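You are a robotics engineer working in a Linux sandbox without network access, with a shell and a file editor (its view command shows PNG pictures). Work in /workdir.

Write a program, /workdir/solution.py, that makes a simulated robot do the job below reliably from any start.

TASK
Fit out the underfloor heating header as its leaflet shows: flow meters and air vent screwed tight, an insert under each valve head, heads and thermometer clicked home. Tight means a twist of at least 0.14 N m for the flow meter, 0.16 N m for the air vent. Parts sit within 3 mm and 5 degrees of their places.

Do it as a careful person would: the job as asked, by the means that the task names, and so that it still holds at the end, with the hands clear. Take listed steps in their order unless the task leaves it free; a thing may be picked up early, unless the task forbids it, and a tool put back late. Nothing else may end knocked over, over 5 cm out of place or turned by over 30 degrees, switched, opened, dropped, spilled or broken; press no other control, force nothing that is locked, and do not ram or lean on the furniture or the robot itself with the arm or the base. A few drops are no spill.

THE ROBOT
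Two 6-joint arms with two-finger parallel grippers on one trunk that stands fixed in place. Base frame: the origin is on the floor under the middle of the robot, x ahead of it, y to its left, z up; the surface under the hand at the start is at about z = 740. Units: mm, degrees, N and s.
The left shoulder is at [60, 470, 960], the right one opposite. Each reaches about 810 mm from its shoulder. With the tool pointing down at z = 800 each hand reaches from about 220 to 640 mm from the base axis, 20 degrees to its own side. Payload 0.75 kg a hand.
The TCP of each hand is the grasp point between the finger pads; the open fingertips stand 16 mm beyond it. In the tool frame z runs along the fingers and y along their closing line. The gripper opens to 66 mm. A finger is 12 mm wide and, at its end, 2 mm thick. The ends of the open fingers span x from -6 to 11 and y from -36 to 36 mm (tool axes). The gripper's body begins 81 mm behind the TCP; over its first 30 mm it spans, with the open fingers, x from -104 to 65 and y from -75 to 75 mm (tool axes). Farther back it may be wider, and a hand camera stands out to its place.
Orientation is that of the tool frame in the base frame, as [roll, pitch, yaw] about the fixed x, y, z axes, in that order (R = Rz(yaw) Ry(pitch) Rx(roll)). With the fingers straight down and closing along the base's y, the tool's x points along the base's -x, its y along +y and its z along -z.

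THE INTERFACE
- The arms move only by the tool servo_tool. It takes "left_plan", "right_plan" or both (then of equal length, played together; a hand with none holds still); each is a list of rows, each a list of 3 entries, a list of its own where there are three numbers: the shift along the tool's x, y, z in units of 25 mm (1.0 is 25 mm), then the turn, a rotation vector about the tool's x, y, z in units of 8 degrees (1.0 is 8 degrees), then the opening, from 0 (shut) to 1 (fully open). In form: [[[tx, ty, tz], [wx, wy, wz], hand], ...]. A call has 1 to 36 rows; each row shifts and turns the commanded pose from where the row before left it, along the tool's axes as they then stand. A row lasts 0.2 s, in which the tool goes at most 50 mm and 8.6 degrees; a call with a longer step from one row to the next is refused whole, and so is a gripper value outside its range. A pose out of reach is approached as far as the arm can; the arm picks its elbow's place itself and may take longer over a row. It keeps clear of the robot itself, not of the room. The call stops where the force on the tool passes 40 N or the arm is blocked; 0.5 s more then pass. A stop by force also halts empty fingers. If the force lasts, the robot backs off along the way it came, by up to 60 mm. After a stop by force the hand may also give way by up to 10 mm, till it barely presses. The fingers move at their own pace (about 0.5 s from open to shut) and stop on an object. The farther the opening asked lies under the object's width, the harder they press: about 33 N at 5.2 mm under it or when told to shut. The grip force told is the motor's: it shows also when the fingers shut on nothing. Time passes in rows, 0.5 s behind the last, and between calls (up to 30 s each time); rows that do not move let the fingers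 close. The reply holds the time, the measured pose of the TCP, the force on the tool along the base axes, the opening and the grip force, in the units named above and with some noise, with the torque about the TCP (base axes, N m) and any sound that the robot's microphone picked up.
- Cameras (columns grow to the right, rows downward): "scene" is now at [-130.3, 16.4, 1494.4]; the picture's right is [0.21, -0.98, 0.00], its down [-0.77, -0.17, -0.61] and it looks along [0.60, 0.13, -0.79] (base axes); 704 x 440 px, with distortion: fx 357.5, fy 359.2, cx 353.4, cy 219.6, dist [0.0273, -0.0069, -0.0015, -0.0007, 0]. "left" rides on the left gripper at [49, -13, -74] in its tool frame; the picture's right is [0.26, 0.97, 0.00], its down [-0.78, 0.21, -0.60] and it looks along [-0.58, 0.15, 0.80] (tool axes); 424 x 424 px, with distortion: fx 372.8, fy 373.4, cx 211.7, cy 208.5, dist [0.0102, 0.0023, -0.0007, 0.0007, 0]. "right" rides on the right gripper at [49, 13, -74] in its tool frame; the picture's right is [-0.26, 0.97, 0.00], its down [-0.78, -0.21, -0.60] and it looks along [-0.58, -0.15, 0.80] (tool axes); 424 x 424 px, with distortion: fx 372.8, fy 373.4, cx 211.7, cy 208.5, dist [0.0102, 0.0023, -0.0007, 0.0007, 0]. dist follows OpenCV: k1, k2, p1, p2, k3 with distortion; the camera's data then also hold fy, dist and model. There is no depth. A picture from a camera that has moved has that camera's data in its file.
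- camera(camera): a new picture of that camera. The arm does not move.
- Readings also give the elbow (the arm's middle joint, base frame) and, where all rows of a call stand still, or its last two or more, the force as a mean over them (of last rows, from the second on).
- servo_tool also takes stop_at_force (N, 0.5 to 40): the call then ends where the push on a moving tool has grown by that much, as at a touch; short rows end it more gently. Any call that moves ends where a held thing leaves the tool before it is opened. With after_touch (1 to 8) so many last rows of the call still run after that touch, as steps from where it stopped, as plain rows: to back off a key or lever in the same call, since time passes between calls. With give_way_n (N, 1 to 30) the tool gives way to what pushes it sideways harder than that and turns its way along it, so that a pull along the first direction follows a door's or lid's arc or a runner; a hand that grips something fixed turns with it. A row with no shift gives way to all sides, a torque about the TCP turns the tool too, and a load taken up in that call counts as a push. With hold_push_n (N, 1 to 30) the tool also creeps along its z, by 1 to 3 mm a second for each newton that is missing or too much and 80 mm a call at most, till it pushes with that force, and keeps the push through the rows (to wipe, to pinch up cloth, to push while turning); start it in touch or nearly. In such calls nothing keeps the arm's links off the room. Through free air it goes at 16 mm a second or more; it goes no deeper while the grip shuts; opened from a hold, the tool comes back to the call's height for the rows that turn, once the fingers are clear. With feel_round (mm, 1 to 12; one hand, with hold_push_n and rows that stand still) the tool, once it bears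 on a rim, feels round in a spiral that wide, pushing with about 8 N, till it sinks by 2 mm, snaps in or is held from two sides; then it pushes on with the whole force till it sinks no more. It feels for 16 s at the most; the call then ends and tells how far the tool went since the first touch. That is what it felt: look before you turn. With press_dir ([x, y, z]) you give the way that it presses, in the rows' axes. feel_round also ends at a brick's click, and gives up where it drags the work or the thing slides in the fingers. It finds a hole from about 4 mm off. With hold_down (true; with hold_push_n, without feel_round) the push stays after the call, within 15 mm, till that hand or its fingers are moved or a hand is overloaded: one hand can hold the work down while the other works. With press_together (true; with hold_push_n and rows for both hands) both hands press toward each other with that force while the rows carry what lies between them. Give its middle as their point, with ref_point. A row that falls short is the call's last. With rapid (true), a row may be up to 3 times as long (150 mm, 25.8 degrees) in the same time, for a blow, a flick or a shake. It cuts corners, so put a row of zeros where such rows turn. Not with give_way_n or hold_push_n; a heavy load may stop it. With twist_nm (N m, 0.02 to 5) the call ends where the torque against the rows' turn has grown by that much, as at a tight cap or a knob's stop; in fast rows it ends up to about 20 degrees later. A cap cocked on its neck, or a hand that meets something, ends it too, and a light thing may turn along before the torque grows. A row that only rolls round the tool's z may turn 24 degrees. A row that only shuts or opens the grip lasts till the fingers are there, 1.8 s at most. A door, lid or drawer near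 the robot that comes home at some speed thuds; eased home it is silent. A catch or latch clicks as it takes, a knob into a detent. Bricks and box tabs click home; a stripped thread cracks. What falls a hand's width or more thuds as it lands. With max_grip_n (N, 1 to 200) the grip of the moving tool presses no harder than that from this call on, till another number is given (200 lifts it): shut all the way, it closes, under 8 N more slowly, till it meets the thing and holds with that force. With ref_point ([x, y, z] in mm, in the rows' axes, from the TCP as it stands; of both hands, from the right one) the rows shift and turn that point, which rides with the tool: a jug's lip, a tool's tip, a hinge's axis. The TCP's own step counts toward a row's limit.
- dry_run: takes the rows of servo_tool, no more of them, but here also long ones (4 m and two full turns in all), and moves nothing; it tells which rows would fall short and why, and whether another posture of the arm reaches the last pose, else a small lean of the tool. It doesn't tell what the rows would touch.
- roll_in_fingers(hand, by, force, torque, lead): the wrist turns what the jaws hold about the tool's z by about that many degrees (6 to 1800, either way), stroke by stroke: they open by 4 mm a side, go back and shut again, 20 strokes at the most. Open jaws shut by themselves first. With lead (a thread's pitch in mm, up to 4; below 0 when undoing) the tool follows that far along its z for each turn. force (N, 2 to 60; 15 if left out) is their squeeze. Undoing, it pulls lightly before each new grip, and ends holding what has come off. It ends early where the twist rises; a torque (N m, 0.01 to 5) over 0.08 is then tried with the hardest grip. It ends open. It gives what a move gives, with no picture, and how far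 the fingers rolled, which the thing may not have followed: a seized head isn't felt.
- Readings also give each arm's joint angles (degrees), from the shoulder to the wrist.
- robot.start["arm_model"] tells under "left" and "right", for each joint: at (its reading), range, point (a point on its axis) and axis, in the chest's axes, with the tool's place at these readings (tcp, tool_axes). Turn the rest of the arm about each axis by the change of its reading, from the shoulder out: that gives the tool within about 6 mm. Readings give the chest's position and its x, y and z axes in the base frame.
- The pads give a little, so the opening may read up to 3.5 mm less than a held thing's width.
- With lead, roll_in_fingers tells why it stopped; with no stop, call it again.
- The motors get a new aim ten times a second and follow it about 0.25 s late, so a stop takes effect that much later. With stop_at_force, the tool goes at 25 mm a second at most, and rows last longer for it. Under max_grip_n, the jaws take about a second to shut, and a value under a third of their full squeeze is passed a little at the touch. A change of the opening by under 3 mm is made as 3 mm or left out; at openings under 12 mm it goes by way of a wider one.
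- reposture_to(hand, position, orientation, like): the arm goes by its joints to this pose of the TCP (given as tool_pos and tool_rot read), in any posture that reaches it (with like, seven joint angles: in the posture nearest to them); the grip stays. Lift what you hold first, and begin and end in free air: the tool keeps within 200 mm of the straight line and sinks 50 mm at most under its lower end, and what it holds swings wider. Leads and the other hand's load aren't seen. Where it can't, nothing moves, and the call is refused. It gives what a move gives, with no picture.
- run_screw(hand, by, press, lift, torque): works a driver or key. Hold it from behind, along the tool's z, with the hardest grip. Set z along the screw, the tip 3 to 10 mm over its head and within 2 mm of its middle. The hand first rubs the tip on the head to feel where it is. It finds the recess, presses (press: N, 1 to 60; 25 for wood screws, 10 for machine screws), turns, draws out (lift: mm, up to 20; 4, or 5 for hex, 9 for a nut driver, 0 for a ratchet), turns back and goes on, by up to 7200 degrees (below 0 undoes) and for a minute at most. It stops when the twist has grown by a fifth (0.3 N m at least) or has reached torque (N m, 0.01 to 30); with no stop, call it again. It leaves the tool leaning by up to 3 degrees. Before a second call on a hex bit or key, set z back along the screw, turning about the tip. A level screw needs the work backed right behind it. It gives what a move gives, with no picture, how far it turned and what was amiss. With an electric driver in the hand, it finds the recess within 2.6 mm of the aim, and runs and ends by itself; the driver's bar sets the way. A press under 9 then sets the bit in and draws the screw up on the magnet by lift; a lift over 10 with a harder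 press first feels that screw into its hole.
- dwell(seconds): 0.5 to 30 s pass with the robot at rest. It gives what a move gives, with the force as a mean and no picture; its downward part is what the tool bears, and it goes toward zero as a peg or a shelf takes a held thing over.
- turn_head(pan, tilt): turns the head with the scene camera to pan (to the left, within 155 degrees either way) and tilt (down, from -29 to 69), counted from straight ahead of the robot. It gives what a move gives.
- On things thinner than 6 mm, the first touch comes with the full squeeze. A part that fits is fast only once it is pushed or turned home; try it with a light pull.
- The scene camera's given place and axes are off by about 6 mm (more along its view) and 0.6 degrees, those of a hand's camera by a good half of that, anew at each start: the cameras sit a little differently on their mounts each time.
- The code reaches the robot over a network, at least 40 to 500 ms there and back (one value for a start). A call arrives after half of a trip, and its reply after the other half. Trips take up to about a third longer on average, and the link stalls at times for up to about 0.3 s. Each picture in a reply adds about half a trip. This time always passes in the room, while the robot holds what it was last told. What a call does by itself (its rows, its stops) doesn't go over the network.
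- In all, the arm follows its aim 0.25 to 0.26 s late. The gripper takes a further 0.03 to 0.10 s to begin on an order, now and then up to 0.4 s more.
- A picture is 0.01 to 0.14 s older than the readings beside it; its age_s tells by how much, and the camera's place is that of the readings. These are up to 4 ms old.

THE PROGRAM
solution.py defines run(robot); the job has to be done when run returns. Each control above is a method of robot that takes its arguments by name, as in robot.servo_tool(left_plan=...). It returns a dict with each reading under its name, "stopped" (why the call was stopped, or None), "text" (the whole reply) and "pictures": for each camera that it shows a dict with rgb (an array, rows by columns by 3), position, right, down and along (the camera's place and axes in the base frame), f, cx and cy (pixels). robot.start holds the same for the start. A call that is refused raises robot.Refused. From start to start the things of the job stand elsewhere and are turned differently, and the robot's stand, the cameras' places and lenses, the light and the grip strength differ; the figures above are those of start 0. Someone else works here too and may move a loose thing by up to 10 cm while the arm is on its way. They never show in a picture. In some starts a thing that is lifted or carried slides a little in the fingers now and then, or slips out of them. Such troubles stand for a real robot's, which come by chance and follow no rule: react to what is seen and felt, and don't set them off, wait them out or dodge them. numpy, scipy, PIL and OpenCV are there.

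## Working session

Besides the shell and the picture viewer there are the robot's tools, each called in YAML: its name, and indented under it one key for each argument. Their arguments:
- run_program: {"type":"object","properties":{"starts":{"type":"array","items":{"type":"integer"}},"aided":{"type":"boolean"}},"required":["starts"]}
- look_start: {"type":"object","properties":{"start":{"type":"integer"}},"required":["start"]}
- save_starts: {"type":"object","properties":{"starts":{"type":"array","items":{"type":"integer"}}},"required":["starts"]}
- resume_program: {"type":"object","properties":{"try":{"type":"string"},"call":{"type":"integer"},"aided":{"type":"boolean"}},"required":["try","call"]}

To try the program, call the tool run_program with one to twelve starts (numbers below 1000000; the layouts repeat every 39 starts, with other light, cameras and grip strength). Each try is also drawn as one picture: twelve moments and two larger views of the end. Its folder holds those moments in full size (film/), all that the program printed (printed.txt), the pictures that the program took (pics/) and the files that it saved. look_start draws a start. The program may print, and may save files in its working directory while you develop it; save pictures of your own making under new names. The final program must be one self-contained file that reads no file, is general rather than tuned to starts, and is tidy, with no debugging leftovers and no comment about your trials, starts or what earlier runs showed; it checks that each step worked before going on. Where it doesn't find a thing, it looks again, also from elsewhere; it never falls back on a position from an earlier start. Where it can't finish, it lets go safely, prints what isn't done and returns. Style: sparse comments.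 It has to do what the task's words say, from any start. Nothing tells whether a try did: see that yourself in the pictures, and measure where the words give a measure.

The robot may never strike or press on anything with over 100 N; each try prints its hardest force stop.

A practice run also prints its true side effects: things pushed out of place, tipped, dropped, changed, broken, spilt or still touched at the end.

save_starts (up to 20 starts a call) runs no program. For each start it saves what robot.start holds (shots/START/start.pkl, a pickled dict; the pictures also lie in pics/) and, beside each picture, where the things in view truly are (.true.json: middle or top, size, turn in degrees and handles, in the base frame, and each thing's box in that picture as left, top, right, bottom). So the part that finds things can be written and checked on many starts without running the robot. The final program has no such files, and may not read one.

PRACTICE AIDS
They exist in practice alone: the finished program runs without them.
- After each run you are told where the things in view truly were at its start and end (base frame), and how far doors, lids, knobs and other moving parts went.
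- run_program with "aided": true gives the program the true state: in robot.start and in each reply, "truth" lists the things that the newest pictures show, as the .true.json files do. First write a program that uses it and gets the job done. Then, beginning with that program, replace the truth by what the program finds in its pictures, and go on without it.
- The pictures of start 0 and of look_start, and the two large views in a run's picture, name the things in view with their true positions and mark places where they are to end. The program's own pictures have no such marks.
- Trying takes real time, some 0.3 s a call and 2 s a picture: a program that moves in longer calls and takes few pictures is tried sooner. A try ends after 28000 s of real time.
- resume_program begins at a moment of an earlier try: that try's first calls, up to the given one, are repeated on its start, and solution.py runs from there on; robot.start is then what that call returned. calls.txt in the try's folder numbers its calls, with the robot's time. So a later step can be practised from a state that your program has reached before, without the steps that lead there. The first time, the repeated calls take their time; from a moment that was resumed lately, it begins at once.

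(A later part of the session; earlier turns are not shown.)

```bash
cd /workdir && cat src/h_plan.py src/i_site.py
```

```text
# ---------------------------------------------------------------- choosing grips

SPINS = np.arange(0, 360, 10.0)
SPARES = ((14, 0.0), (9, 0.5), (5, 1.5))
BACK = pose(None, [0, 0, -45])
REGRASP = 4.0


def spun(T, deg):
    return T @ pose(about(EZ, deg))


def grip_pose(slant, height, depth):
    """The tool in a part's frame. At slant 0 it comes from the top; above 0 its camera faces the part's lower end."""
    R = about(EY, -np.asarray(slant)) @ np.diag([-1.0, 1, -1])
    return pose(R, np.multiply.outer(height, EZ) - 2 * R[..., 0] - np.asarray(depth)[..., None] * R[..., 2])


class Grips:
    """Ways to hold a kind of part, with a cost for being less safe; those that `fit` suit the header."""

    def __init__(self, kind):
        slants = np.r_[np.arange(20, 66, 3), np.arange(-150, 20, 10), np.arange(70, 151, 10)]
        slant, which, depth = grid(slants, range(len(kind.grips)), (4, 7, 10, 13)).T
        height, width = np.array(kind.grips)[which].T
        G = grip_pose(slant, height, depth)
        ok = [gaps(apply(T, hull(w + 1, 1)[0]), [Body(kind.pieces)], 3).min() > -0.3 for T, w in zip(G, width)]
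        self.G, self.width, self.slant = G[ok], width[ok], slant[ok]
        self.fit = (self.slant >= 20) & (self.slant <= 65) & (self.width == width[0])
        self.cost = (0.3 * which + ((depth - 4) / 7) ** 2 + (width != width[0]))[ok]
        self.cost[self.fit] += ((self.slant[self.fit] - (22 if kind is THERMOMETER else 42)) / 30) ** 2


grips_of = functools.lru_cache(None)(Grips)


def strain(arm, *poses):
    """A cost that grows as any of these poses nears the arm's limits."""
    Q = np.array([arm.solve(T) for T in poses])
    ease = np.where(np.ptp(Q, axis=0).max(-1) < 70, arm.ease(Q).min(0), -99)
    return np.where(ease > -3, 2 * np.exp(-np.maximum(ease, -3) / 4), np.inf)


def squeeze(room):
    """A cost that grows as the room round the hand runs out."""
    return np.where(room > -5, 3 * np.exp(-np.maximum(room, -5) / 1.7), np.inf)


def cheapest(bound, extra, limit=np.inf):
    """The least of bound + extra(index), and its index; `extra` is asked only where it can matter."""
    order, best = np.argsort(bound, axis=None), (limit, None)
    for k in range(0, len(order), 100):
        i = order[k:k + 100]
        i = i[bound.flat[i] < best[0]]
        if not len(i):
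            break
        total = bound.flat[i] + extra(*np.unravel_index(i, bound.shape))
        if total.min() < best[0]:
            best = total.min(), np.unravel_index(i[total.argmin()], bound.shape)
    return best


def rooms(arm, T, openings, bodies):
    room = np.zeros(len(T))
    for opening in np.unique(openings):
        room[openings == opening] = arm.room(T[openings == opening], bodies, opening, cap=9)
    return room


def table_strain(arm, T):
    """The cost of taking or leaving a thing on the table at these poses of the tool."""
    cost, slope = np.full(T.shape[:-2], np.inf), np.abs(T[..., 2, 1])
    ok = (slope < 0.72) & (T[..., 2, 2] < -0.35)
    cost[ok] = strain(arm, T[ok], T[ok] @ BACK, shifted(T[ok], 60 * EZ)) + 3 * slope[ok] ** 2 + 1 + T[ok][:, 2, 2]
    return cost


def seat_costs(arm, kind, seat, G, bodies, spins=SPINS):
    """The cost of seating a part with each of these grips, for each turn of the grip round the part."""
    T = spun(shifted(seat, kind.proud * EZ), spins) @ G[:, None]
    cost = strain(arm, T, shifted(T, 45 * EZ), T @ BACK)
    ok = cost < min(cost.min() + 6, np.inf)
    cost[~ok] = np.inf
    cost[ok] += squeeze(arm.room(T[ok], bodies, kind.grips[0][1] + 7, cap=9)) if ok.any() else 0
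    return cost


def onward_costs(arm, kind, seat, bodies):
    """The same for all grips of a kind. Only the thermometer has to go in at the turn at which it is taken."""
    grips = grips_of(kind)
    cost = np.full((len(grips.G), len(SPINS)), np.inf)
    cost[grips.fit] = seat_costs(arm, kind, seat, grips.G[grips.fit], bodies)
    return cost if kind is THERMOMETER else np.broadcast_to(cost.min(1, keepdims=True), cost.shape)


def levelled(part):
    """The part's pose, turned round its axis so that x points down where that is free to choose."""
    if part.kind is THERMOMETER:
        return part.T
    return spun(part.T, bearing(-part.T[2, :3]))


class Pick:
    """The best way for an arm to take a part, given what it costs to go on with each grip.

    It is `ready` if the hand already stands before the part."""

    def __init__(self, arm, part, onward, bodies, limit=np.inf):
        grips = grips_of(part.kind)
        self.arm, self.part = arm, part
        T = spun(levelled(part), SPINS) @ grips.G[:, None]
        bound = grips.cost[:, None] + onward + part.tries + 4 * max(0.7 - part.quality, 0) + np.zeros(len(SPINS))
        away = inv(arm.T) @ T @ BACK
        near = (norm(away[..., :3, 3], axis=-1) < 25) & (np.trace(away[..., :3, :3], axis1=-2, axis2=-1) > 2.9)
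        bound += 0.6 * ~near
        bound[bound < limit] += table_strain(arm, T[bound < limit])
        spare, care = np.array(SPARES).T

        def extra(g, k, s):
            openings = grips.width[g] + spare[s]
            room = rooms(arm, T[g, k], openings, bodies)
            ok = room > -5
            room[ok] = np.minimum(room[ok], rooms(arm, T[g, k][ok] @ pose(None, [0, 0, -25]), openings[ok], bodies))
            return squeeze(room)

        self.cost, index = cheapest(bound[..., None] + care, extra, limit)
        if index is None:
            self.cost = np.inf
        else:
            g, k, s = index
            self.T, self.width, self.opening = T[g, k], grips.width[g], grips.width[g] + spare[s]
            self.ready = near[g, k]
            dbg_set(self, slant=grips.slant[g], g=g, onward=np.broadcast_to(onward, bound.shape)[g, k])


def plan_pick(parts, onward, bodies_but, limit=25.0):
    """The best pick of any of the parts, and whether it can go straight to the header. `onward` is by arm."""
    best, direct = None, True
    for part, arm in itertools.product(parts, onward):
        pick = Pick(arm, part, onward[arm], bodies_but(part), limit)
        if pick.cost < limit:
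            best, limit = pick, pick.cost
    least = min(cost.min() for cost in onward.values()) + REGRASP
    for part, arm in itertools.product(parts, onward) if least < limit else ():
        detour = least + 2 * part.moves + 0.7 * (onward[arm].min() + REGRASP > least + 1)
        pick = Pick(arm, part, detour, bodies_but(part), limit)
        if pick.cost < limit:
            best, limit, direct = pick, pick.cost, False
    return best, direct


def plan_put(arm, part, held, spots, onward, bodies):
    """Where to lay a held part down so that it can be taken again with a grip that suits the header."""
    kind = part.kind
    lies = np.concatenate([kind.resting(tilt, np.arange(0, 360 if tilt % 180 else 1, 30.0)[:, None], spots[None])
                           .reshape(-1, 4, 4) for tilt in kind.rests])
    Q = spun(lies[:, None], np.arange(0, 360, 5.0)[None])
    if kind is THERMOMETER:
        lies = Q[:, ::6].reshape(-1, 4, 4)
        Q = spun(lies[:, None], np.arange(0, 30, 5.0)[None])
    puts = table_strain(arm, Q @ inv(held))
    T = Q[np.arange(len(Q)), puts.argmin(1)]
    bound = puts.min(1)
    ok = np.isfinite(bound)
    if ok.any():
        bound[ok] += squeeze(arm.room(T[ok] @ inv(held), bodies, arm.width + 12, cap=9))
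    grips, again = grips_of(kind), np.full(len(T), np.inf)
    for other, cost in onward.items():
        cost = cost + grips.cost[:, None]
        g = np.flatnonzero(cost.min(1) < cost.min() + 2.5)
        g = g[np.unique(grips.slant[g], return_index=True)[1]][::2]
        for k in np.flatnonzero(bound < 12) if len(g) else ():
            tools = spun(levelled(Part(kind, T[k])), SPINS[::2]) @ grips.G[g, None]
            again[k] = min(again[k], (table_strain(other, tools) + cost[g, ::2]).min())
    least = min(cost.min() for cost in onward.values())

    def extra(ks):
        direct = [min(Pick(a, Part(kind, T[k]), cost, bodies, least + 10).cost for a, cost in onward.items()) for k in ks]
        return np.minimum(direct, least + 12)

    order = np.argsort(bound + np.minimum(again, least + 12))[:12]
    total = bound[order] + extra(order)
    return T[order[total.argmin()]] if np.isfinite(total.min()) else None


def plan_strokes(arms, part, bodies, daring=0):
    """The arm, the grip and the two ends of the longest swing round a standing part."""
    width, options, best = part.kind.grips[0][1], [], (17.0 - 3 * daring, None)
    heights = [h for h, w in part.kind.grips if w == width]
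    for arm, slant, height, depth in itertools.product(arms, range(25, 66, 3), heights, (6, 10)):
        spins, G = bearing(part.foot - arm.chain.shoulder) + span(70, 2.0), grip_pose(slant, height, depth)
        ok = arm.ease(arm.solve(spun(pose(None, part.foot), spins) @ G)) > -2 * daring
        merit = 1 - 0.1 * (height != heights[0]) - 0.15 * (depth > 6) - abs(slant - 43) / 200
        options.append((min(2 * ok.sum(), 90) * merit, merit, arm, G, spins, ok))
    for most, merit, arm, G, spins, ok in sorted(options, key=lambda o: -o[0]):
        if most > best[0]:
            ok[ok] = arm.room(spun(pose(None, part.foot), spins[ok]) @ G, bodies, width + 9, cap=5) > 1 - daring
            for a, b in spins[np.flatnonzero(np.diff(np.r_[0, ok, 0])).reshape(-1, 2) - [0, 1]]:
                if min(b - a, 90) * merit > best[0]:
                    best = min(b - a, 90) * merit, (arm, G, (a + b) / 2 + np.array([1, -1]) * min(b - a, 84) / 2)
    if best[1] is None and daring == 4:
        raise Trouble("there is no room to turn the %s" % part.kind.name)
    return best[1] or plan_strokes(arms, part, bodies, daring + 1)
# ---------------------------------------------------------------- what is where

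class Site:
    """The robot's knowledge of the bench, and the looking that keeps it true."""

    def __init__(self, robot):
        self.robot, self.rng = robot, np.random.default_rng(1)
        self.arms = [Arm(robot, name) for name in ("left", "right")]
        self.header, self.blocks, self.loose, self.fitted = Body(HEADER, pose(None, [540, 20, TOP])), [], [], {}

    def fixtures(self):
        return [self.header, Body(LEAFLET, self.header.T), Body(BENCH, self.header.T), *self.fitted.values()]

    def bodies(self, but=None):
        """What the cameras may see."""
        return [b for b in self.fixtures() + self.blocks + self.loose if b is not but]

    def obstacles(self, but=None):
        return self.bodies(but) + [Body(NEIGHBOURS, self.header.T)]

    def seat(self, kind, index):
        return self.header.T @ pose(about(EZ, 180), kind.places[index])

    def spots(self, step=4.0):
        """Points on the table, the header's board and the blocks."""
        P = apply(self.header.T, grid(np.arange(-240, 290, step), span(488, step), [0]))
        for body in [self.header, *self.blocks]:
            top = body.pieces[0].corners[:, 2].max()
            P[gaps(P + (top - 2) * EZ, [Body(body.pieces[:1], body.T)], 5) < 0, 2] += top
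        return P[gaps(P + 12 * EZ, self.fixtures(), 5) > 2]

    def park(self, but=None):
        for arm in self.arms:
            if arm is not but and np.abs(arm.q - arm.home()).max() > 8:
                arm.travel(arm.home(), self.obstacles())

    def go(self, arm, q, but=None, load=None, pace=1.0):
        self.park(arm)
        arm.travel(q, self.obstacles(but), load, pace)

    def find_header(self):
        picture = self.robot.start["pictures"]["scene"]
        for pan in (0, -15, 15, None):
            view = View(picture, camera_pose(picture))
            self.header.T = pose(None, [540, 20, TOP])
            poses = shifted(self.header.T, grid(span(170, 5), span(220, 5), [0]))
            bench = [Body(BENCH, self.header.T)]
            if acquire(view, self.header, poses, bench, blur=1.5, spread=(20, 20, 8, 0.7, 0.7, 2))[0] > 0.27:
                return
            if pan is not None:
                for arm in self.arms:
                    arm.travel(arm.home(), bench)
                self.robot.turn_head(pan=pan, tilt=50)
                picture = self.robot.camera(camera="scene")["pictures"]["scene"]
        raise Trouble("the header is not to be seen")

    def calibrate(self):
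        calibration = Calibration(self.arms, self.header)
        calibration.solve()
        self.park()
        for arm, sights in zip(self.arms, calibration.sights):
            views = [arm.first_view]
            calibration.see_fingers(arm, views)
            for count in (7, 4, 4):
                for q in calibration.best_views(arm, self.rng, self.obstacles(), count):
                    self.go(arm, q)
                    views.append(arm.look())
                    calibration.see_header(arm, views[-1], self.fixtures()[1:], 10 if len(sights) < 2 else 5)
                if len(sights) >= 6:
                    break
            else:
                raise Trouble("the %s hand's camera does not make out the header" % arm.name)
            calibration.see_fingers(arm, views)
            dbg('calibrated', arm.name, len(sights), arm.offset, twist_of(self.header.T))

    def survey(self, marks, arms, most, distances=(280, 380)):
        """Views from above that show these points."""
        options, bodies = [], self.fixtures()
        for arm in arms:
            targets = marks[self.rng.integers(len(marks), size=4000)]
            T, Q = viewpoints(arm, self.rng, targets, distances, (0, 60), len(targets))
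            i = np.argsort((T @ arm.mount)[:, 2, 2] + self.rng.uniform(0, 0.2, len(T)))[:30 + 10 * most]
            for k in i[arm.room(T[i], self.obstacles(), OPEN, cap=45) > 30] if len(i) else ():
                view = arm.first_view.moved(T[k] @ arm.mount, [Body(fingers(OPEN, -62, 5), T[k])])
                to = marks - view.eye
                shown = view.inside(view.project(marks), 30) & (angle(to, -EZ) < 50) & (to @ view.T[:3, 2] > 0)
                shown[shown] = cast(bodies + view.cover, view.eye, unit(to[shown]))[0] > norm(to[shown], axis=1)
                options.append((arm, Q[k], shown * unit(to)[:, 2] ** 2))
        chosen, seen = [], np.zeros(len(marks))
        while options and len(chosen) < most:
            gains = [np.maximum(shown - seen, 0).mean() for _, _, shown in options]
            if max(gains) < 0.012:
                break
            chosen.append(options.pop(int(np.argmax(gains))))
            seen = np.maximum(seen, chosen[-1][2])
        dbg('survey', len(chosen), (seen > 0).mean())
        views = []
        for arm in sorted(arms, key=lambda a: -np.abs(a.q - a.home()).max()):
            for q in tour(arm.q, [q for a, q, _ in chosen if a is arm]):
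                self.go(arm, q)
                if arm.opening < OPEN:
                    arm.hand(OPEN)
                views.append(arm.look())
        return views

    def search(self, near=None, radius=130.0):
        """Looks over the whole table, or round a point, and notes what lies there."""
        marks = self.spots(22.0) + 15 * EZ
        if near is None:
            self.update(self.survey(marks, self.arms, 14), whole=True)
        else:
            marks = marks[np.argsort(norm(marks - near, axis=1))[:int(np.pi * (radius / 22) ** 2)]]
            self.update(self.survey(marks, [min(self.arms, key=lambda a: norm(a.chain.shoulder - near))], 3))

    def update(self, views, whole=False):
        """Follows the known things into these views, forgets those that have gone and adds new ones."""
        proofs = [Evidence(view, self.fixtures()) for view in views]
        if not proofs:
            return
        if whole:
            self.blocks = find_blocks(proofs, self.header.T, self.fixtures()) or self.blocks
        for part in list(self.loose):
            bare, shown = likeness(part.kind, part.T[None], proofs, TABLE)[:, 0]
            if shown > 0.4:
                trial = refit(Part(part.kind, part.T), proofs, self.bodies(part), lean=4.0)
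                dbg('  follow', part.kind.name, trial.quality, bare, shown, trial.middle - part.middle)
                if trial.quality > 0.55:
                    part.T, part.quality, part.views = trial.T, trial.quality, views
                elif bare > -0.2 or shown > 0.8:
                    self.loose.remove(part)
        spots = self.spots()
        spots = spots[(gaps(spots + 12 * EZ, self.loose, 12) > 8) & np.any([p.sees(spots, 40) for p in proofs], 0)]
        for part in find_parts(proofs, spots, self.bodies()):
            if not any(overlap(part, other) for other in self.loose) and (part.quality > 0.62 or not self.spare(part.kind)):
                part.views = views
                self.loose.append(part)
                dbg('  new', part.kind.name, part.quality, part.middle, part.axis)
        for part in self.loose:
            if part.kind is THERMOMETER and part.views is views:
                read_dial(part, proofs)
        snap('update', views, self.loose + self.blocks, self.fixtures())

    def clear_spots(self, count=14):
        """Places on the table, well apart, where a part may be laid down."""
        P = self.spots(15.0)
        x, y, z = apply(inv(self.header.T), P).T
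        P = P[(x > -205) & (x < 100) & (np.abs(y) < 380) & (z < 1)]
        clear = gaps(P + 10 * EZ, [b for b in self.obstacles() if b.pieces is not BENCH], 80)
        merit, spots = clear - np.abs(P[:, 1]) / 15 - P[:, 0] / 15, []
        for k in np.argsort(-merit):
            if len(spots) < count and clear[k] > 40 and all(norm(P[k] - s) > 50 for s in spots):
                spots.append(P[k])
        if not spots:
            raise Trouble("there is no clear place on the table")
        return np.array(spots)

    def header_in(self, view, place, others):
        """The header's pose as this view shows it round one port."""
        header = Body(HEADER, self.header.T)
        pivot = header.T @ pose(None, [*place[:2], RIM])
        others = [*others, *(b for b in self.bodies(self.header) if b not in others)]
        agreement = fit(header, [view], others, (2, 2, 2, 0.3, 0.3, 0.3), ((12, 7), (7, 4), (4, 2.5), (3, 1.5)), pivot)[0]
        dbg('    header', agreement, twist_of(inv(pivot) @ header.T @ inv(self.header.T) @ pivot))
        return header.T if agreement > 0.2 else self.header.T

    def spare(self, kind):
        """Whether as many of a kind are known as the job needs."""
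        return sum(p.kind is kind for p in [*self.loose, *self.fitted.values()]) >= len(kind.places)
```

```bash
cd /workdir && cat src/j_carry.py src/k_job.py tmp/dev.py tmp/main.py tmp/vw.py build.py
```

```text
# ---------------------------------------------------------------- a part in the hand

FINE = np.array([1, 1, 0.25, 0.35, 0.35, 0.1])
PROBES = [(0, 0), (0, 0), (1.2, 0), (-1.2, 0), (0, 1.1), (0, -1.1), (2.3, 0), (-2.3, 0)]


def approach(site, pick):
    """Brings the open fingers round the part, checking on the way that it still lies there."""
    arm, part = pick.arm, pick.part
    grip = inv(part.T) @ pick.T
    arm.hand(pick.opening)
    arm.move(pick.T @ BACK)
    arm.move(pick.T @ pose(None, [0, 0, -16]))
    view = arm.look()
    trial = refit(Part(part.kind, part.T), [Evidence(view, site.fixtures())], site.bodies(part), 2.0, 1.5, 2.0)
    dbg('  close', trial.quality, trial.middle - part.middle, angle(trial.axis, part.axis))
    snap('close', [view], [trial], site.bodies(part))
    if trial.quality < 0.42:
        arm.move(pick.T @ BACK)
        return False
    part.T = trial.T
    T = part.T @ grip
    arm.move(T @ pose(None, [0, 0, -4]), 3)
    arm.move(T, 2)
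    if norm(arm.error(T)[:3]) > 1.2:
        arm.nudge(T, np.zeros(3), np.array([1, 1, 1, 0.3, 0.3, 0.3]))
    dbg('  at grip', arm.error(T))
    return True


class Carry:
    """A part between the fingers; `held` is its pose in the tool's frame."""

    def __init__(self, site, pick):
        self.site, self.arm, self.part, self.width = site, pick.arm, pick.part, pick.width
        self.kind, self.held = pick.part.kind, inv(pick.arm.T) @ pick.part.T
        self.centre()

    def centre(self):
        axis = self.held[:3, 2]
        self.held = pose(swing_to(axis, axis * [1, 0, 1]) @ self.held[:3, :3], self.held[:3, 3] * [1, 0, 1])

    def holds(self):
        return 4 < self.arm.width < self.width + 3

    def check(self):
        if not self.holds():
            raise Trouble("the %s is not in the hand" % self.kind.name)
        self.part.T = self.arm.T @ self.held

    def load(self):
        return apply(self.held, self.kind.skin)

    def lift(self):
        self.arm.hand(0, 12)
        self.arm.hand(0)
        dbg('  shut', self.arm.width, self.arm.reply[self.arm.name + '_gripper_force'])
        self.arm.move(shifted(self.arm.T, 60 * EZ))
        self.sense()

    def sense(self):
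        """Looks how the part sits in the fingers. Returns the view."""
        self.check()
        view, before = self.arm.look(), self.held
        self.centre()
        self.check()
        axis = self.held[:3, 2]
        pivot = self.arm.T @ pose(np.c_[np.cross(EY, axis), EY, axis])
        for scale in (1, 2.5):
            slides = grid(span(4, 1), [0], span(11, 1), [0], span(18, 3), [0]) * scale
            poses = pivot @ pose(turn(slides[:, 3:]), slides[:, :3]) @ inv(pivot) @ self.arm.T @ self.held
            agreement = acquire(view, self.part, poses, self.site.bodies(), spread=(2, 0.7, 2, 1, 4, 0.01), pivot=pivot)[0]
            if agreement > 0.3:
                break
        else:
            raise Trouble("the %s is not made out in the hand" % self.kind.name)
        if self.kind is THERMOMETER:
            read_dial(self.part, [Evidence(view, self.site.fixtures())])
        self.held = inv(self.arm.T) @ self.part.T
        dbg('    in hand', agreement, 'slid', twist_of(inv(pivot) @ self.part.T @ inv(before) @ inv(self.arm.T) @ pivot),
            'slant', bearing(-self.held[[2, 0], 2]), 'w', self.arm.width)
        snap('hand', [view], [self.part], self.site.bodies())
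        return view

    def tool(self, T):
        return T @ inv(self.held)

    def bring(self, T):
        q = self.arm.solve(self.tool(T))
        if self.arm.ease(q) < -9:
            raise Trouble("the %s cannot be carried there" % self.kind.name)
        self.site.go(self.arm, q, load=self.load(), pace=0.8)
        self.check()

    def release(self, spare=12):
        self.arm.relax()
        self.part.T = self.arm.T @ self.held
        self.arm.hand(self.width + spare, 20)
        self.arm.move(self.arm.T @ BACK, 5)

    def lay_down(self, onward):
        site, arm, part = self.site, self.arm, self.part
        T = plan_put(arm, part, self.held, site.clear_spots(), onward, site.obstacles())
        if T is None:
            raise Trouble("the %s cannot be laid down" % self.kind.name)
        dbg('  put', apply(T, self.kind.middle), angle(T[:3, 2], EZ))
        self.bring(shifted(T, 45 * EZ))
        self.sense()
        arm.move(self.tool(shifted(T, 10 * EZ)))
        arm.move(self.tool(shifted(T, -3 * EZ)), 2, free=False, rest=1)
        self.check()
        dbg('  down', twist_of(inv(T) @ part.T), part.middle - apply(T, self.kind.middle))
        self.release()
        part.moves += 1

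    def seat_turn(self, seat):
        """The turn of the seat that suits this grip best, and its cost."""
        spins = np.zeros(1) if self.kind is THERMOMETER else np.arange(0, 360, 4.0)
        cost = seat_costs(self.arm, self.kind, seat, inv(self.held)[None], self.site.obstacles(), spins)[0]
        cost = cost + (np.roll(cost, 2).clip(0, 5) + np.roll(cost, -2).clip(0, 5)) / 10
        return spins[cost.argmin()], cost.min()

    def enter(self, index):
        """Sets the part's lower end into its port."""
        site, arm, place = self.site, self.arm, self.kind.places[index]
        seat = site.seat(self.kind, index)
        spin, header = self.seat_turn(seat)[0], site.header.T

        def over(height, aside=(0, 0)):
            return header @ pose(None, [*place[:2], RIM + height]) @ pose(about(EZ, 180 + spin)) @ pose(None, [*aside, 0])

        def standing():
            self.check()
            return twist_of(inv(over(0)) @ self.part.T)

        self.bring(over(42))
        self.sense()
        spin, cost = self.seat_turn(seat)
        if cost > 12:
            raise Trouble("the %s has slid too far in the fingers" % self.kind.name)
        for probe in PROBES:
            aside = about(EZ, bearing(inv(self.held)[:3, 2]))[:2, :2] @ probe
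            for height in (23, 10, 4):
                if height > 9:
                    arm.move(self.tool(over(height)), 4)
                else:
                    for z in (7, height):
                        arm.nudge(self.tool(over(z, aside)), self.held[:3, 3], FINE)
                view = self.sense()
                header = site.header_in(view, place, [self.part])
                dbg('   over', height, standing())
                snap('over', [view], [self.part, Body(HEADER, header)], site.bodies(site.header))
            for z in (2.5, 1.5, 0.8):
                if norm(standing()[:2] - aside) > 0.3 and standing()[2] > z - 0.3:
                    arm.nudge(self.tool(over(z, aside)), self.held[:3, 3], FINE)
                    dbg('   nudged', standing())
            rim = shifted(arm.T, -standing()[2] * EZ)
            for depth in (3, 7, 12):
                arm.move(shifted(rim, -depth * EZ), 1.5, free=False, rest=1)
                dbg('   down', depth, standing(), arm.reply[arm.name + '_ft_force'])
                if standing()[2] < -3.5:
                    return rim
            arm.move(shifted(rim, 24 * EZ), 4, free=False, rest=1)
            if standing()[2] < 9:
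                return rim
        raise Trouble("the %s does not go into its port" % self.kind.name)

    def push(self, rim, index, forces):
        """Pushes the part on into its port, harder and harder, until it clicks. Returns whether it did."""
        arm, full = self.arm, RIM - self.kind.places[index][2] - self.kind.proud
        arm.heard = ""
        arm.move(shifted(rim, -full * EZ), 1.5, free=False, rest=1)
        for force in forces:
            depth = min(rim[2, 3] - arm.T[2, 3] + 1, full + 2)
            done = arm.move(shifted(rim, -max(depth, rim[2, 3] - arm.chain.forward(arm.goal)[2, 3]) * EZ), 1.5, False, 3, push=force, rest=2)
            dbg('   push', force, arm.error(rim), arm.reply[arm.name + '_ft_force'], arm.width)
            self.check()
            if "click" in arm.heard or not done:
                break
        return "click" in arm.heard
# ---------------------------------------------------------------- the job

class Job:
    def __init__(self, robot):
        self.site, self.carry, self.done = Site(robot), None, set()
        self.onward = None

    def prepare(self):
        self.site.find_header()
        self.site.calibrate()
        self.site.search()

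    def order(self, kind):
        """The ports in an order in which no fitted part stands in the way of the next."""
        site, grips = self.site, grips_of(kind)
        arm = site.arms[kind not in (METER, INSERT)]
        ports = list(range(len(kind.places)))[::-arm.side]
        G, bodies = grips.G[grips.fit][::5], site.obstacles()
        first = next((i for i in ports if seat_costs(arm, kind, site.seat(kind, i), G, bodies).min() < 3), ports[-1])
        return sorted(ports, key=lambda i: abs(i - first))

    def choose(self, kind):
        """Brings a hand before the part that is best to take, and makes sure of where that lies."""
        site, searches, looked = self.site, 0, None
        for _ in range(12):
            pick, direct = plan_pick([p for p in site.loose if p.kind is kind], self.onward, site.obstacles)
            if pick is None:
                if searches == 2:
                    break
                searches += 1
                site.search()
                continue
            dbg(' pick', pick.arm.name, pick.part.middle, 'slant', pick.slant, 'cost', pick.cost, pick.onward, 'open', pick.opening - pick.width, direct, pick.ready)
            arm, part = pick.arm, pick.part
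            if pick.ready and looked in part.views:
                return pick
            site.go(arm, arm.solve(pick.T @ BACK))
            arm.hand(OPEN)
            looked = arm.look()
            site.update([looked])
            if part not in site.loose:
                site.search(part.middle)
            elif looked not in part.views:
                part.tries += 1
        raise Trouble("no %s is found that can be taken" % kind.name)

    def fetch(self, kind, index):
        """Ends with a part in a grip that suits the port."""
        site, seat = self.site, self.site.seat(kind, index)
        self.onward = {arm: onward_costs(arm, kind, seat, site.obstacles()) for arm in site.arms}
        least = min(cost.min() for cost in self.onward.values())
        for _ in range(8):
            pick = self.choose(kind)
            if not approach(site, pick):
                pick.part.tries += 1
                continue
            self.carry = Carry(site, pick)
            site.loose.remove(pick.part)
            self.carry.lift()
            cost = self.carry.seat_turn(seat)[1]
            dbg('  seat cost', cost, least)
            if pick.width == kind.grips[0][1] and cost < least + 4 + pick.part.moves:
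                return
            self.lay_down()
        raise Trouble("no good grip on the %s" % kind.name)

    def lay_down(self):
        carry = self.carry
        carry.lay_down(self.onward)
        self.carry = None
        self.site.loose.append(carry.part)
        self.site.update([carry.arm.look()])

    def measure(self, arm, key):
        """Looks at a part in its port. Returns how far it stands above its place, and the header's pose in this view."""
        site, (kind, index) = self.site, key
        part, view = site.fitted[key], arm.look()
        header = Body(HEADER, site.header_in(view, kind.places[index], []))
        others = [header] + [b for b in site.bodies(part) if b is not site.header]
        seat = header.T @ inv(site.header.T) @ site.seat(kind, index)
        poses = shifted(pose(swing_to(part.axis, EZ) @ part.T[:3, :3], seat[:3, 3]), grid([0], [0], np.arange(-3, 20, 0.5)))
        agreement = acquire(view, part, poses, others, 2.0, spread=(0.7, 0.7, 3, 2, 2, 0.01), pivot=seat)[0]
        snap('measure', [view], [part, header], others[1:])
        part.T = site.header.T @ inv(header.T) @ part.T
        dbg('   stands', agreement, twist_of(inv(site.seat(kind, index)) @ part.T))
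        if agreement < 0.2:
            raise Trouble("the %s is not seen in its port" % kind.name)
        return part.foot[2] - site.seat(kind, index)[2, 3], header.T

    def screw(self, key):
        """Turns a part clockwise, stroke by stroke, until it is down and the fingers slip on it."""
        site, (kind, index) = self.site, key
        part, width = site.fitted[key], kind.grips[0][1]
        arm, G, (start, end) = plan_strokes(site.arms, Part(kind, site.seat(kind, index)), site.obstacles(part))
        dbg('  strokes', arm.name, start - end, 'slant', angle(G[:3, 2], -EZ), G[2, 3])
        spins = np.linspace(start, end, int((start - end) / 6) + 3)
        site.go(arm, arm.solve(spun(pose(None, part.foot), start) @ G @ BACK))
        arm.hand(width + 10, 25)
        twists, seated = [], 0
        for _ in range(int(2600 / (start - end))):
            if len(twists) % int(300 / (start - end)) == 0:
                height, header = self.measure(arm, key)
                foot = apply(header, kind.places[index] + np.clip(height - 0.6, 0, 6) * EZ)
                swing = spun(pose(None, foot), spins) @ G
                arm.move(swing[0], 4)
            arm.hand(0, 25)
            gripped = arm.width
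            arm.play(arm.solve(swing[1:]), free=False, rest=1)
            twists.append(arm.torque(foot))
            dbg('    stroke', len(twists), gripped, round(twists[-1], 2), arm.reply[arm.name + '_ft_force'], arm.error(swing[-1]))
            arm.hand(width + 10, 25)
            arm.play(arm.solve(swing[-2::-1]), rest=1)
            seated += (start - end) * (height < 0.7)
            if seated > 450:
                break
        arm.move(swing[0] @ BACK)
        self.measure(arm, key)

    def fit(self, key):
        site, (kind, index) = self.site, key
        if key not in site.fitted:
            if not self.carry:
                self.fetch(kind, index)
                dbg_point(self, 'held')
            carry = self.carry
            rim = carry.enter(index)
            clicked = carry.push(rim, index, (4, 8) if kind in (METER, VENT, INSERT) else (4, 8, 12, 16, 20, 24, 28))
            dbg('  clicked', clicked)
            carry.release()
            site.fitted[key], self.carry = carry.part, None
            self.measure(carry.arm, key)
            dbg_point(self, 'placed')
        if kind in (METER, VENT):
            self.screw(key)

    def recover(self):
        """Frees the hands after a step has failed."""
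        carry = self.carry
        if carry and carry.holds():
            carry.arm.relax()
            carry.arm.move(shifted(carry.arm.T, 30 * EZ))
            self.lay_down()
        elif carry:
            self.carry = None
            carry.arm.relax()
            carry.arm.hand(carry.width + 12)
            self.site.search(carry.part.middle)

    def work(self):
        for kind in KINDS:
            for key in [(kind, index) for index in self.order(kind)]:
                for _ in range(4):
                    if key in self.done:
                        break
                    try:
                        dbg('==', kind.name, key[1])
                        dbg_point(self, 'begin')
                        self.fit(key)
                        self.done.add(key)
                    except Trouble as trouble:
                        dbg('TROUBLE', trouble)
                        self.recover()
        self.site.park()
import pickle,time,os,traceback,json
np.set_printoptions(suppress=True,linewidth=220,precision=2)
DEV={}
class Tap:
    """dev: logs all calls"""
    def __init__(s,robot,n=0): s._r=robot; s.start=robot.start; s.Refused=robot.Refused; s.log=[]; s.n=n; s.t=0; s.truth=None
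    def __getattr__(s,k):
        f=getattr(s._r,k)
        def g(**a):
            r=f(**a); s.n+=1; s.t=r.get('t',s.t); s.truth=r.get('truth',s.truth)
            s.log.append((s.n,k,a,{x:y for x,y in r.items() if x!='pictures'}))
            if k!='camera':
                extra=[l for l in r['text'].split('\n') if l.strip() and not l.startswith(('t:','left','right','chest','head pan','truth'))]
                if extra: dbg('!!',' | '.join(extra)[:300])
            if s.n>DEV.get('most',3500): raise SystemExit
            return r
        return g
def fmt(x):
    if isinstance(x,(float,np.floating)): return '%.2f'%x
    if isinstance(x,(np.ndarray,list)) and np.ndim(x)==1 and len(x) and not isinstance(x[0],str): return '['+' '.join('%.1f'%v for v in x)+']'
    return str(x)
def dbg(*a):
    if 'log' in DEV: print('%d'%DEV['robot'].n,*map(fmt,a),file=DEV['log'],flush=True)
def dbg_set(o,**k): o.__dict__.update(k)
def named():
    d={k:globals()[k] for k in('HEADER','LEAFLET','BENCH','NEIGHBOURS')}
    for i,k in enumerate(KINDS): d['k%d'%i]=k; d['p%d'%i]=k.pieces
    for i,k in enumerate(BLOCKS): d['b%d'%i]=k
    return d
def dump(obj,f,light=False):
    ids={id(v):k for k,v in named().items()}
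    class P(pickle.Pickler):
        def persistent_id(s,o):
            if isinstance(o,Tap): return 'robot'
            if isinstance(o,type) and globals().get(o.__name__) is o and o.__module__==Arm.__module__: return 'c:'+o.__name__
            if isinstance(o,np.ndarray) and o.ndim==3 and o.dtype==np.float32 and o.shape[0]>400: return 'none'
            return ids.get(id(o))
    P(f).dump(obj)
def undump(f,robot=None):
    d=named()
    class U(pickle.Unpickler):
        def persistent_load(s,k): return robot if k=='robot' else None if k=='none' else globals()[k[2:]] if k[:2]=='c:' else d[k]
    return U(f).load()
def snap(tag,views,bodies,others=()):
    if 'snaps' in DEV: dump((DEV['robot'].n,tag,views,bodies,others),DEV['snaps']); DEV['snaps'].flush()
def dbg_point(job,tag):
    r=DEV['robot']; os.makedirs('state',exist_ok=True); dump(job,open('state/%d.pkl'%r.n,'wb')); dbg('@',tag,'t',r.t,'cpu',time.process_time())
def dev_run(robot,body):
    resumed='arm_model' not in robot.start or robot.start.get('t',0)>0
    cfg=json.load(open('/workdir/tmp/resume.json')) if resumed else {}
    robot=Tap(robot,cfg.get('call',0)); DEV.update(robot=robot,log=open('log.txt','w'),snaps=open('snaps.pkl','wb'))
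    try:
        body(undump(open('/workdir/runs/%s/state/%d.pkl'%(cfg['try'],cfg['call']),'rb'),robot) if resumed else Job(robot),resumed)
    except (Exception,SystemExit):
        dbg(traceback.format_exc()); print(traceback.format_exc()[-600:])
    finally:
        dbg('END t',robot.t,'cpu',time.process_time()); pickle.dump(robot.log,open('log.pkl','wb'))
def run(robot):
    def body(job,resumed):
        if not resumed: job.prepare()
        job.work()
        print('done',len(job.done))
    dev_run(robot,body)
exec(open('/workdir/tmp/lib.py').read())
_keep=(dbg,snap,dbg_set)
exec(open('/workdir/tmp/dev.py').read())
dbg,snap,dbg_set=_keep
@functools.lru_cache(None)
def picmap(run):
    f=sorted(glob.glob('/workdir/runs/%s/pics/*.png'%run),key=lambda x:int(os.path.basename(x).split('_')[0]))
    c=[int(l.split()[0]) for l in open('/workdir/runs/%s/calls.txt'%run) if l.split()[-1]=='camera']
    return dict(zip(c[::-1],f[::-1]))
def picture(run,call,name):
    f=picmap(run)[call]; assert name in f
    return cv2.imread(f)[...,::-1]
def revive(run,v):
    if v.rgb is None: v.rgb=cv2.GaussianBlur(picture(run,v.call,v.name).astype(np.float32),(0,0),.6)
    return v
def snaps(run):
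    out=[]; f=open('/workdir/runs/%s/snaps.pkl'%run,'rb')
    while True:
        try: out.append(undump(f))
        except (EOFError,pickle.UnpicklingError): return out
def calls(run): return pickle.load(open('/workdir/runs/%s/log.pkl'%run,'rb'))
def show(run,ns,s=1.5,cols=3,raw=False):
    S=snaps(run); ims=[]
    for n in ns:
        here=[x for x in S if x[0]==n]
        for _,tag,views,bodies,others in here[-1:]:
            for v in views:
                revive(run,v)
                if raw: ims.append(overlay(v,[],(),s,text=str(n)))
                ims.append(overlay(v,bodies,[o for o in others],s,text='%d %s'%(v.call,tag)))
    return ims
if __name__=='__main__' and sys.argv[0].endswith('vw.py'):
    a=sys.argv; opt=dict(x.split('=') for x in a[2:] if '=' in x)
    sheet(show(a[1],[int(x) for x in a[2:] if '=' not in x],float(opt.get('s',1.2)),raw='raw' in opt),int(opt.get('c',3)))
import glob,sys
def source(extra=()):
    return '\n\n'.join(open(f).read() for f in sorted(glob.glob('/workdir/src/*.py'))+list(extra))
if __name__=='__main__':
    open('/workdir/solution.py','w').write(source(sys.argv[1:]))
```

```bash
cd /workdir && cat tmp/lib.py && cat runs/016_start0/log.txt | sed -n '/== valve insert/,$p' | cut -c1-200 | head -150
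```

```text
import glob,pickle,sys,time,json,os,warnings
def dbg(*a): pass
def snap(*a): pass
def dbg_set(o,**k): o.__dict__.update(k)
for _f in sorted(glob.glob('/workdir/src/*.py')): exec(compile(open(_f).read(),_f,'exec'))
np.set_printoptions(suppress=True,linewidth=220,precision=2)
def canvas(view,s=2,gamma=.75):
    return cv2.resize((255*np.clip(view.rgb/255,0,1)**gamma).astype(np.uint8),None,fx=s,fy=s,interpolation=cv2.INTER_CUBIC)
def dots(im,uv,s,col=(0,255,0)):
    col=np.broadcast_to(col,(len(uv),3))
    for p,c in zip(uv,col):
        x,y=((p+.5)*s-.5).round().astype(int)
        if 0<=x<im.shape[1]-1 and 0<=y<im.shape[0]-1: im[y:y+1+(s>2.5),x:x+1+(s>2.5)]=c
    return im
def sheet(ims,cols,f='/workdir/tmp/a.png'):
    H=max(i.shape[0] for i in ims);W=max(i.shape[1] for i in ims)
    ims=[cv2.copyMakeBorder(np.ascontiguousarray(i),0,H-i.shape[0],0,W-i.shape[1],0) for i in ims]
    while len(ims)%cols: ims.append(np.zeros((H,W,3),np.uint8))
    cv2.imwrite(f,np.vstack([np.hstack(ims[i:i+cols]) for i in range(0,len(ims),cols)])[...,::-1])
def overlay(view,bodies,others=(),s=2,rot=True,text=''):
    im=canvas(view,s)
    for b in bodies:
        o=Outline(view,b,[x for x in list(bodies)+list(others) if x is not b],2.0); dots(im,o.uv,s,np.where(o.plain[:,None],(255,0,255),(0,255,0)))
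    if rot and im.shape[0]==im.shape[1]: im=im[::-1,::-1].copy()
    cv2.putText(im,text,(3,16),0,.55,(255,255,0),1)
    return im
def mkview(d):
    v=View.__new__(View); v.__dict__.update(d); return v
def trace(log,name,start):
    """per servo call: commanded joints, measured joints, reply"""
    ch=Chain(start['arm_model'][name],start['chest position']); out=[]; C=None
    rd=lambda r:pose(Rotation.from_euler('xyz',r[name+'_tool_rot'],degrees=True).as_matrix(),r[name+'_tool_pos'])
    for i,(k,a,r) in enumerate(log):
        if k=='reposture_to' and a['hand']==name: C=pose(Rotation.from_euler('xyz',a['orientation'],degrees=True).as_matrix(),a['position'])
        elif k=='servo_tool' and name+'_plan' in a:
            for t,w,h in a[name+'_plan']: C=C@twist(np.r_[np.array(t)*25,np.array(w)*8])
        else: continue
        out.append((i,ch.inverse(C),ch.inverse(rd(r)),r,a))
    return ch,out
def survey_data(s,run='015'):
    x,guess,log,truth,start,cal,H=pickle.load(open(f'/workdir/runs/{run}_start{s}/log.pkl','rb'))
    out=[]; things={}
    for tag,name,d,ang,w,tr in log:
        d=dict(d); d['rgb']=d['rgb'].astype(np.float32); v=mkview(d)
        for t in tr or []: things[tuple(t['centre'])]=t
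        if tag!='scene':
            off,m=cal[name=='right']; T=Chain(start['arm_model'][name],start['chest position']).forward(ang+off); v=v.moved(T@m,[Body(fingers(w,-62,.5),T)])
        out.append((tag,v))
    return out,list(things.values()),H,start,cal
S12=[0,1,2,3,8,9,14,15,24,25,29,36]
def gt(s):
    res,blocks,M=pickle.load(open(f'/workdir/tmp/gt{s}.pkl','rb'))
    return [(KINDS[k],T) for k,T,t in res],[Body([box(WOOD,(-b/2,b/2),(-a/2,a/2),(0,h))],T) for (a,b,h),T in blocks],M
662 == valve insert 2
662 @ begin t 1692.20 cpu 65.12
662  pick left [379.1 30.6 762.6] slant 47 cost 2.62 1.67 open 14.00 True False
667 moved since reply [-0.1 0.0 -0.0 -0.0 -0.1 -0.0]
667   follow valve insert 0.73 -0.85 1.00 [2.1 -0.4 -0.2]
667   new valve insert 0.66 [411.3 83.6 765.7] [-0.1 -0.0 1.0]
667  pick left [381.3 30.2 762.4] slant 47 cost 2.05 1.67 open 14.00 True True
671 moved since reply [-0.0 0.1 -0.1 -0.2 -0.1 0.0]
671   close 0.62 [-0.8 -0.3 0.5] 0.79
674   at grip [-1.0 -0.9 0.5 0.1 0.1 -0.2]
676   shut 20.00 31.50
678 moved since reply [-0.1 0.0 -0.0 0.0 -0.1 -0.0]
678     in hand 0.31 slid [1.9 -0.3 1.4 -0.3 1.4 -0.0] slant 48.54 w 20.00
678   seat cost 3.61 0.16
678 @ held t 1730.10 cpu 69.00
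680 moved since reply [-0.0 -0.0 0.1 -0.0 -0.1 -0.0]
680     in hand 0.35 slid [-6.5 -0.4 1.6 -0.3 -6.6 0.1] slant 41.97 w 20.00
682 moved since reply [-0.0 -0.0 0.1 -0.1 -0.1 0.1]
682     in hand 0.39 slid [-0.9 -0.1 0.5 0.0 -1.0 0.0] slant 40.99 w 20.00
682     header 0.36 [0.7 0.2 0.4 0.2 0.1 0.1]
682    over 23 [-2.5 -1.7 21.8 -0.8 -0.9 -0.1]
684 moved since reply [-0.0 0.1 0.0 -0.2 -0.1 0.2]
684     in hand 0.38 slid [3.5 0.2 -2.3 -0.2 8.6 -0.1] slant 49.59 w 20.00
684     header 0.39 [0.5 0.2 0.3 0.3 0.1 0.2]
684    over 10 [0.4 -0.2 8.4 1.7 8.3 -0.6]
687 moved since reply [-0.0 -0.0 0.1 -0.3 -0.1 0.1]
687     in hand 0.34 slid [-4.5 -0.3 1.6 0.6 -10.8 0.1] slant 38.74 w 20.00
687     header 0.41 [0.7 0.2 0.5 0.3 0.2 0.2]
687    over 4 [0.3 -0.6 5.5 0.4 -5.7 -3.0]
688    nudged [-0.6 -0.8 1.9 -1.5 -3.9 -1.5]
689    nudged [-0.7 -0.5 -0.2 -2.0 -2.8 -1.3]
690    down 3 [-1.2 -0.4 -1.1 -2.2 -2.6 -1.3] [-4.7 4.9 8.7]
691    down 7 [-0.8 -0.7 -2.8 -2.2 -2.7 -1.4] [-7.1 7.9 10.6]
692    down 12 [0.3 -1.7 -3.5 -2.0 -3.3 -1.7] [-7.3 8.3 13.2]
695 moved since reply [-0.1 0.0 0.0 -0.0 -0.1 0.0]
695     in hand 0.39 slid [-0.4 0.1 0.1 -0.0 -0.8 0.0] slant 37.90 w 19.40
695     header 0.35 [0.7 0.1 0.2 0.2 0.0 0.1]
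695    over 23 [0.3 1.2 21.1 -0.0 -0.5 -0.2]
697 moved since reply [-0.0 0.0 0.0 -0.0 -0.1 -0.1]
697     in hand 0.36 slid [2.7 0.2 -2.0 -0.1 6.3 -0.0] slant 44.17 w 19.40
697     header 0.38 [0.7 -0.0 0.4 0.3 0.1 0.2]
697    over 10 [1.2 -0.1 9.4 1.0 6.2 0.1]
700 moved since reply [-0.0 0.0 0.0 -0.2 -0.1 0.0]
700     in hand 0.37 slid [-3.6 -0.2 2.1 -0.1 -5.7 0.0] slant 38.49 w 19.40
700     header 0.41 [0.8 0.1 0.5 0.3 0.1 0.2]
700    over 4 [-1.5 -1.1 6.2 0.3 -1.8 -1.7]
701    nudged [-0.7 -0.7 3.1 -0.9 -1.2 -0.8]
702    nudged [-1.6 -0.4 -0.0 -1.1 -0.5 -0.8]
703    down 3 [-1.0 -0.5 -0.5 -1.5 -0.6 -0.5] [-0.7 -1.2 7.5]
704    down 7 [-0.9 -0.6 -2.4 -1.4 -0.7 -0.5] [-3.4 2.1 10.1]
705    down 12 [-0.3 -0.9 -2.6 -1.2 -1.1 -0.6] [-7.3 4.2 14.4]
708 moved since reply [0.0 0.0 -0.1 0.0 0.0 -0.1]
708     in hand 0.37 slid [-2.6 -0.1 1.8 -1.0 -6.3 0.2] slant 32.22 w 18.90
708     header 0.35 [0.5 -0.0 0.4 0.3 0.1 0.1]
708    over 23 [0.9 1.9 21.9 -2.6 -5.7 0.5]
710 moved since reply [-0.1 0.0 0.0 0.1 -0.1 -0.1]
710     in hand 0.31 slid [5.0 0.7 -4.4 0.4 6.0 -0.1] slant 38.19 w 18.90
710     header 0.36 [0.6 -0.0 0.2 0.2 0.0 0.1]
710    over 10 [4.1 0.7 7.3 2.3 5.6 0.1]
713 moved since reply [-0.0 -0.0 0.0 -0.1 -0.0 0.0]
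713     in hand 0.32 slid [0.5 0.1 -0.1 0.1 0.1 -0.0] slant 38.26 w 18.90
713     header 0.35 [0.7 0.0 0.4 0.2 0.1 0.1]
713    over 4 [2.4 -1.5 5.5 3.0 3.8 1.6]
714    nudged [0.3 0.1 2.6 2.9 3.3 4.4]
715    nudged [2.4 -0.9 3.8 1.8 2.3 6.4]
716    nudged [2.1 -1.4 1.9 1.4 2.0 7.5]
717    down 3 [3.0 -1.9 0.3 1.6 2.0 7.3] [-11.1 13.1 5.1]
718    down 7 [4.4 -1.7 -3.8 1.4 1.6 7.4] [0.3 -1.6 6.8]
720    push 4 [-4.2 -0.1 6.4 0.1 0.9 0.4] [-0.4 1.4 11.7] 18.20
721    push 8 [-4.6 -0.2 6.6 0.3 0.8 0.4] [0.1 2.4 14.5] 18.20
721   clicked False
725 moved since reply [0.0 -0.2 0.4 -0.1 -0.2 0.0]
725     header 0.39 [0.5 0.4 0.0 0.2 0.2 0.1]
725    stands 0.16 [-0.1 0.8 17.5 0.0 -2.8 -169.0]
725 TROUBLE the valve insert is not seen in its port
725 == valve insert 2
725 @ begin t 1802.40 cpu 72.20
725 == valve insert 1
725 @ begin t 1802.40 cpu 72.20
725  pick left [620.1 460.0 763.2] slant 47 cost 2.67 1.67 open 14.00 True False
728 moved since reply [-0.0 -0.0 0.2 -0.3 -0.1 0.3]
728   follow valve insert 0.77 -0.83 1.00 [-0.0 -0.0 -0.3]
728  pick left [620.1 460.0 762.9] slant 47 cost 2.09 1.67 open 14.00 True True
732 moved since reply [-0.1 -0.0 0.1 -0.2 -0.1 0.1]
732   close 0.71 [-0.1 0.0 0.4] 0.80
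734   at grip [-0.1 0.1 0.6 0.1 0.3 -0.1]
736   shut 20.30 31.80
738 moved since reply [-0.0 -0.1 0.1 -0.1 -0.0 0.1]
738     in hand 0.38 slid [-0.5 -0.1 1.6 -0.1 -0.8 0.0] slant 46.35 w 20.30
738   seat cost 3.60 0.16
738 @ held t 1830.30 cpu 75.66
740 moved since reply [-0.0 -0.0 0.1 -0.1 -0.1 0.1]
740     in hand 0.38 slid [-4.7 -0.5 1.7 0.4 -4.7 -0.0] slant 41.61 w 20.30
742 moved since reply [-0.1 0.0 0.0 0.0 -0.2 -0.1]
742     in hand 0.38 slid [-0.4 -0.1 0.2 -0.0 -0.2 -0.0] slant 41.43 w 20.30
742     header 0.42 [0.2 0.1 0.4 -0.0 0.1 0.1]
742    over 23 [-0.2 -0.5 21.6 -0.0 -0.3 -0.4]
744 moved since reply [-0.0 0.0 0.0 -0.0 -0.1 0.0]
744     in hand 0.39 slid [4.9 1.0 -2.8 -0.4 5.0 0.0] slant 46.39 w 20.30
744     header 0.41 [0.1 0.1 0.4 -0.0 0.1 0.1]
744    over 10 [3.9 3.5 8.3 -3.3 3.1 -0.3]
747 moved since reply [-0.0 0.0 0.0 -0.1 -0.1 0.1]
747     in hand 0.37 slid [0.9 0.2 -0.1 0.2 0.1 0.0] slant 46.49 w 20.30
747     header 0.43 [0.3 0.1 0.4 0.1 0.1 0.1]
747    over 4 [1.0 0.9 4.9 -0.9 2.4 2.1]
748    nudged [1.0 -0.3 4.7 -0.6 1.5 3.3]
749    nudged [0.2 -0.4 1.7 -0.3 1.1 4.0]
750    nudged [-0.5 0.3 0.5 0.1 0.9 4.5]
751    down 3 [0.2 0.6 -1.5 0.7 0.9 4.3] [3.1 -5.5 5.9]
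752    down 7 [0.5 0.8 -2.0 0.9 0.8 4.2] [-2.6 5.4 8.9]
753    down 12 [1.6 0.7 -4.0 0.8 0.6 3.9] [-2.1 -1.3 11.3]
755    push 4 [-2.3 0.7 4.7 -0.1 1.0 0.3] [-1.8 2.2 16.0] 20.30
756    push 8 [-2.0 0.7 6.9 0.2 0.9 0.3] [-1.4 0.5 15.4] 20.30
756   clicked False
760 moved since reply [-0.0 -0.0 0.2 -0.2 -0.2 0.1]
760     header 0.47 [0.1 0.0 0.3 0.0 0.1 0.1]
760    stands 0.40 [-0.1 0.5 12.1 -1.1 1.4 144.2]
760 @ placed t 1866.80 cpu 77.16
760 == valve insert 0
760 @ begin t 1866.80 cpu 77.17
760  pick left [411.3 83.6 765.7] slant 29 cost 3.06 0.93 open 14.00 True False
763 moved since reply [-0.0 -0.0 0.1 -0.1 -0.1 0.0]
763   follow valve insert 0.71 -0.69 1.00 [4.5 1.8 -2.2]
763  pick left [415.8 85.4 763.5] slant 29 cost 2.34 0.93 open 14.00 True True
767 moved since reply [-0.1 0.0 0.0 -0.1 -0.2 0.1]
767   close 0.72 [0.8 0.0 -0.9] 0.52
769   at grip [-0.8 0.2 0.0 -0.0 -0.1 0.2]
771   shut 20.30 33.30
773 moved since reply [-0.0 0.0 0.1 0.0 -0.1 -0.1]
773     in hand 0.40 slid [-1.1 0.1 0.7 -0.0 0.2 -0.0] slant 29.08 w 20.30
773   seat cost 2.00 0.16
773 @ held t 1890.00 cpu 80.40
776 moved since reply [-0.0 0.1 -0.0 0.1 -0.0 -0.2]
776     in hand 0.38 slid [-0.2 -0.1 0.2 -0.2 -0.0 -0.0] slant 29.06 w 20.30
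780 moved since reply [-0.1 -0.0 0.1 0.1 -0.1 -0.1]
780     in hand 0.41 slid [0.0 0.1 -0.1 0.2 -0.1 0.0] slant 28.94 w 20.30
780     header 0.39 [-0.3 0.1 0.4 -0.1 0.0 0.1]
780    over 23 [0.6 -0.3 20.5 0.5 -0.3 -0.3]
782 moved since reply [-0.0 0.1 0.0 0.0 -0.1 -0.1]
782     in hand 0.43 slid [-0.2 0.0 0.1 -0.2 -0.1 0.0] slant 28.80 w 20.30
782     header 0.43 [-0.1 0.1 -0.3 -0.0 0.0 0.0]
782    over 10 [-0.8 0.8 10.0 -0.5 0.1 0.2]
785 moved since reply [0.0 0.0 0.2 -0.2 -0.2 0.1]
785     in hand 0.46 slid [0.3 0.1 -0.2 -0.1 0.3 -0.0] slant 29.11 w 20.30
785     header 0.45 [-0.2 0.4 -0.1 -0.1 -0.0 0.0]
785    over 4 [0.9 1.1 3.0 0.0 0.1 -0.1]
786    nudged [0.2 -0.4 2.4 -0.3 0.4 0.1]
787    nudged [-0.4 -1.1 1.1 -0.4 0.5 0.0]
788    nudged [-0.5 -1.1 0.4 -0.5 0.6 -0.0]
789    down 3 [-0.3 -1.2 -0.9 -0.6 0.6 0.0] [-2.0 1.7 9.2]
```

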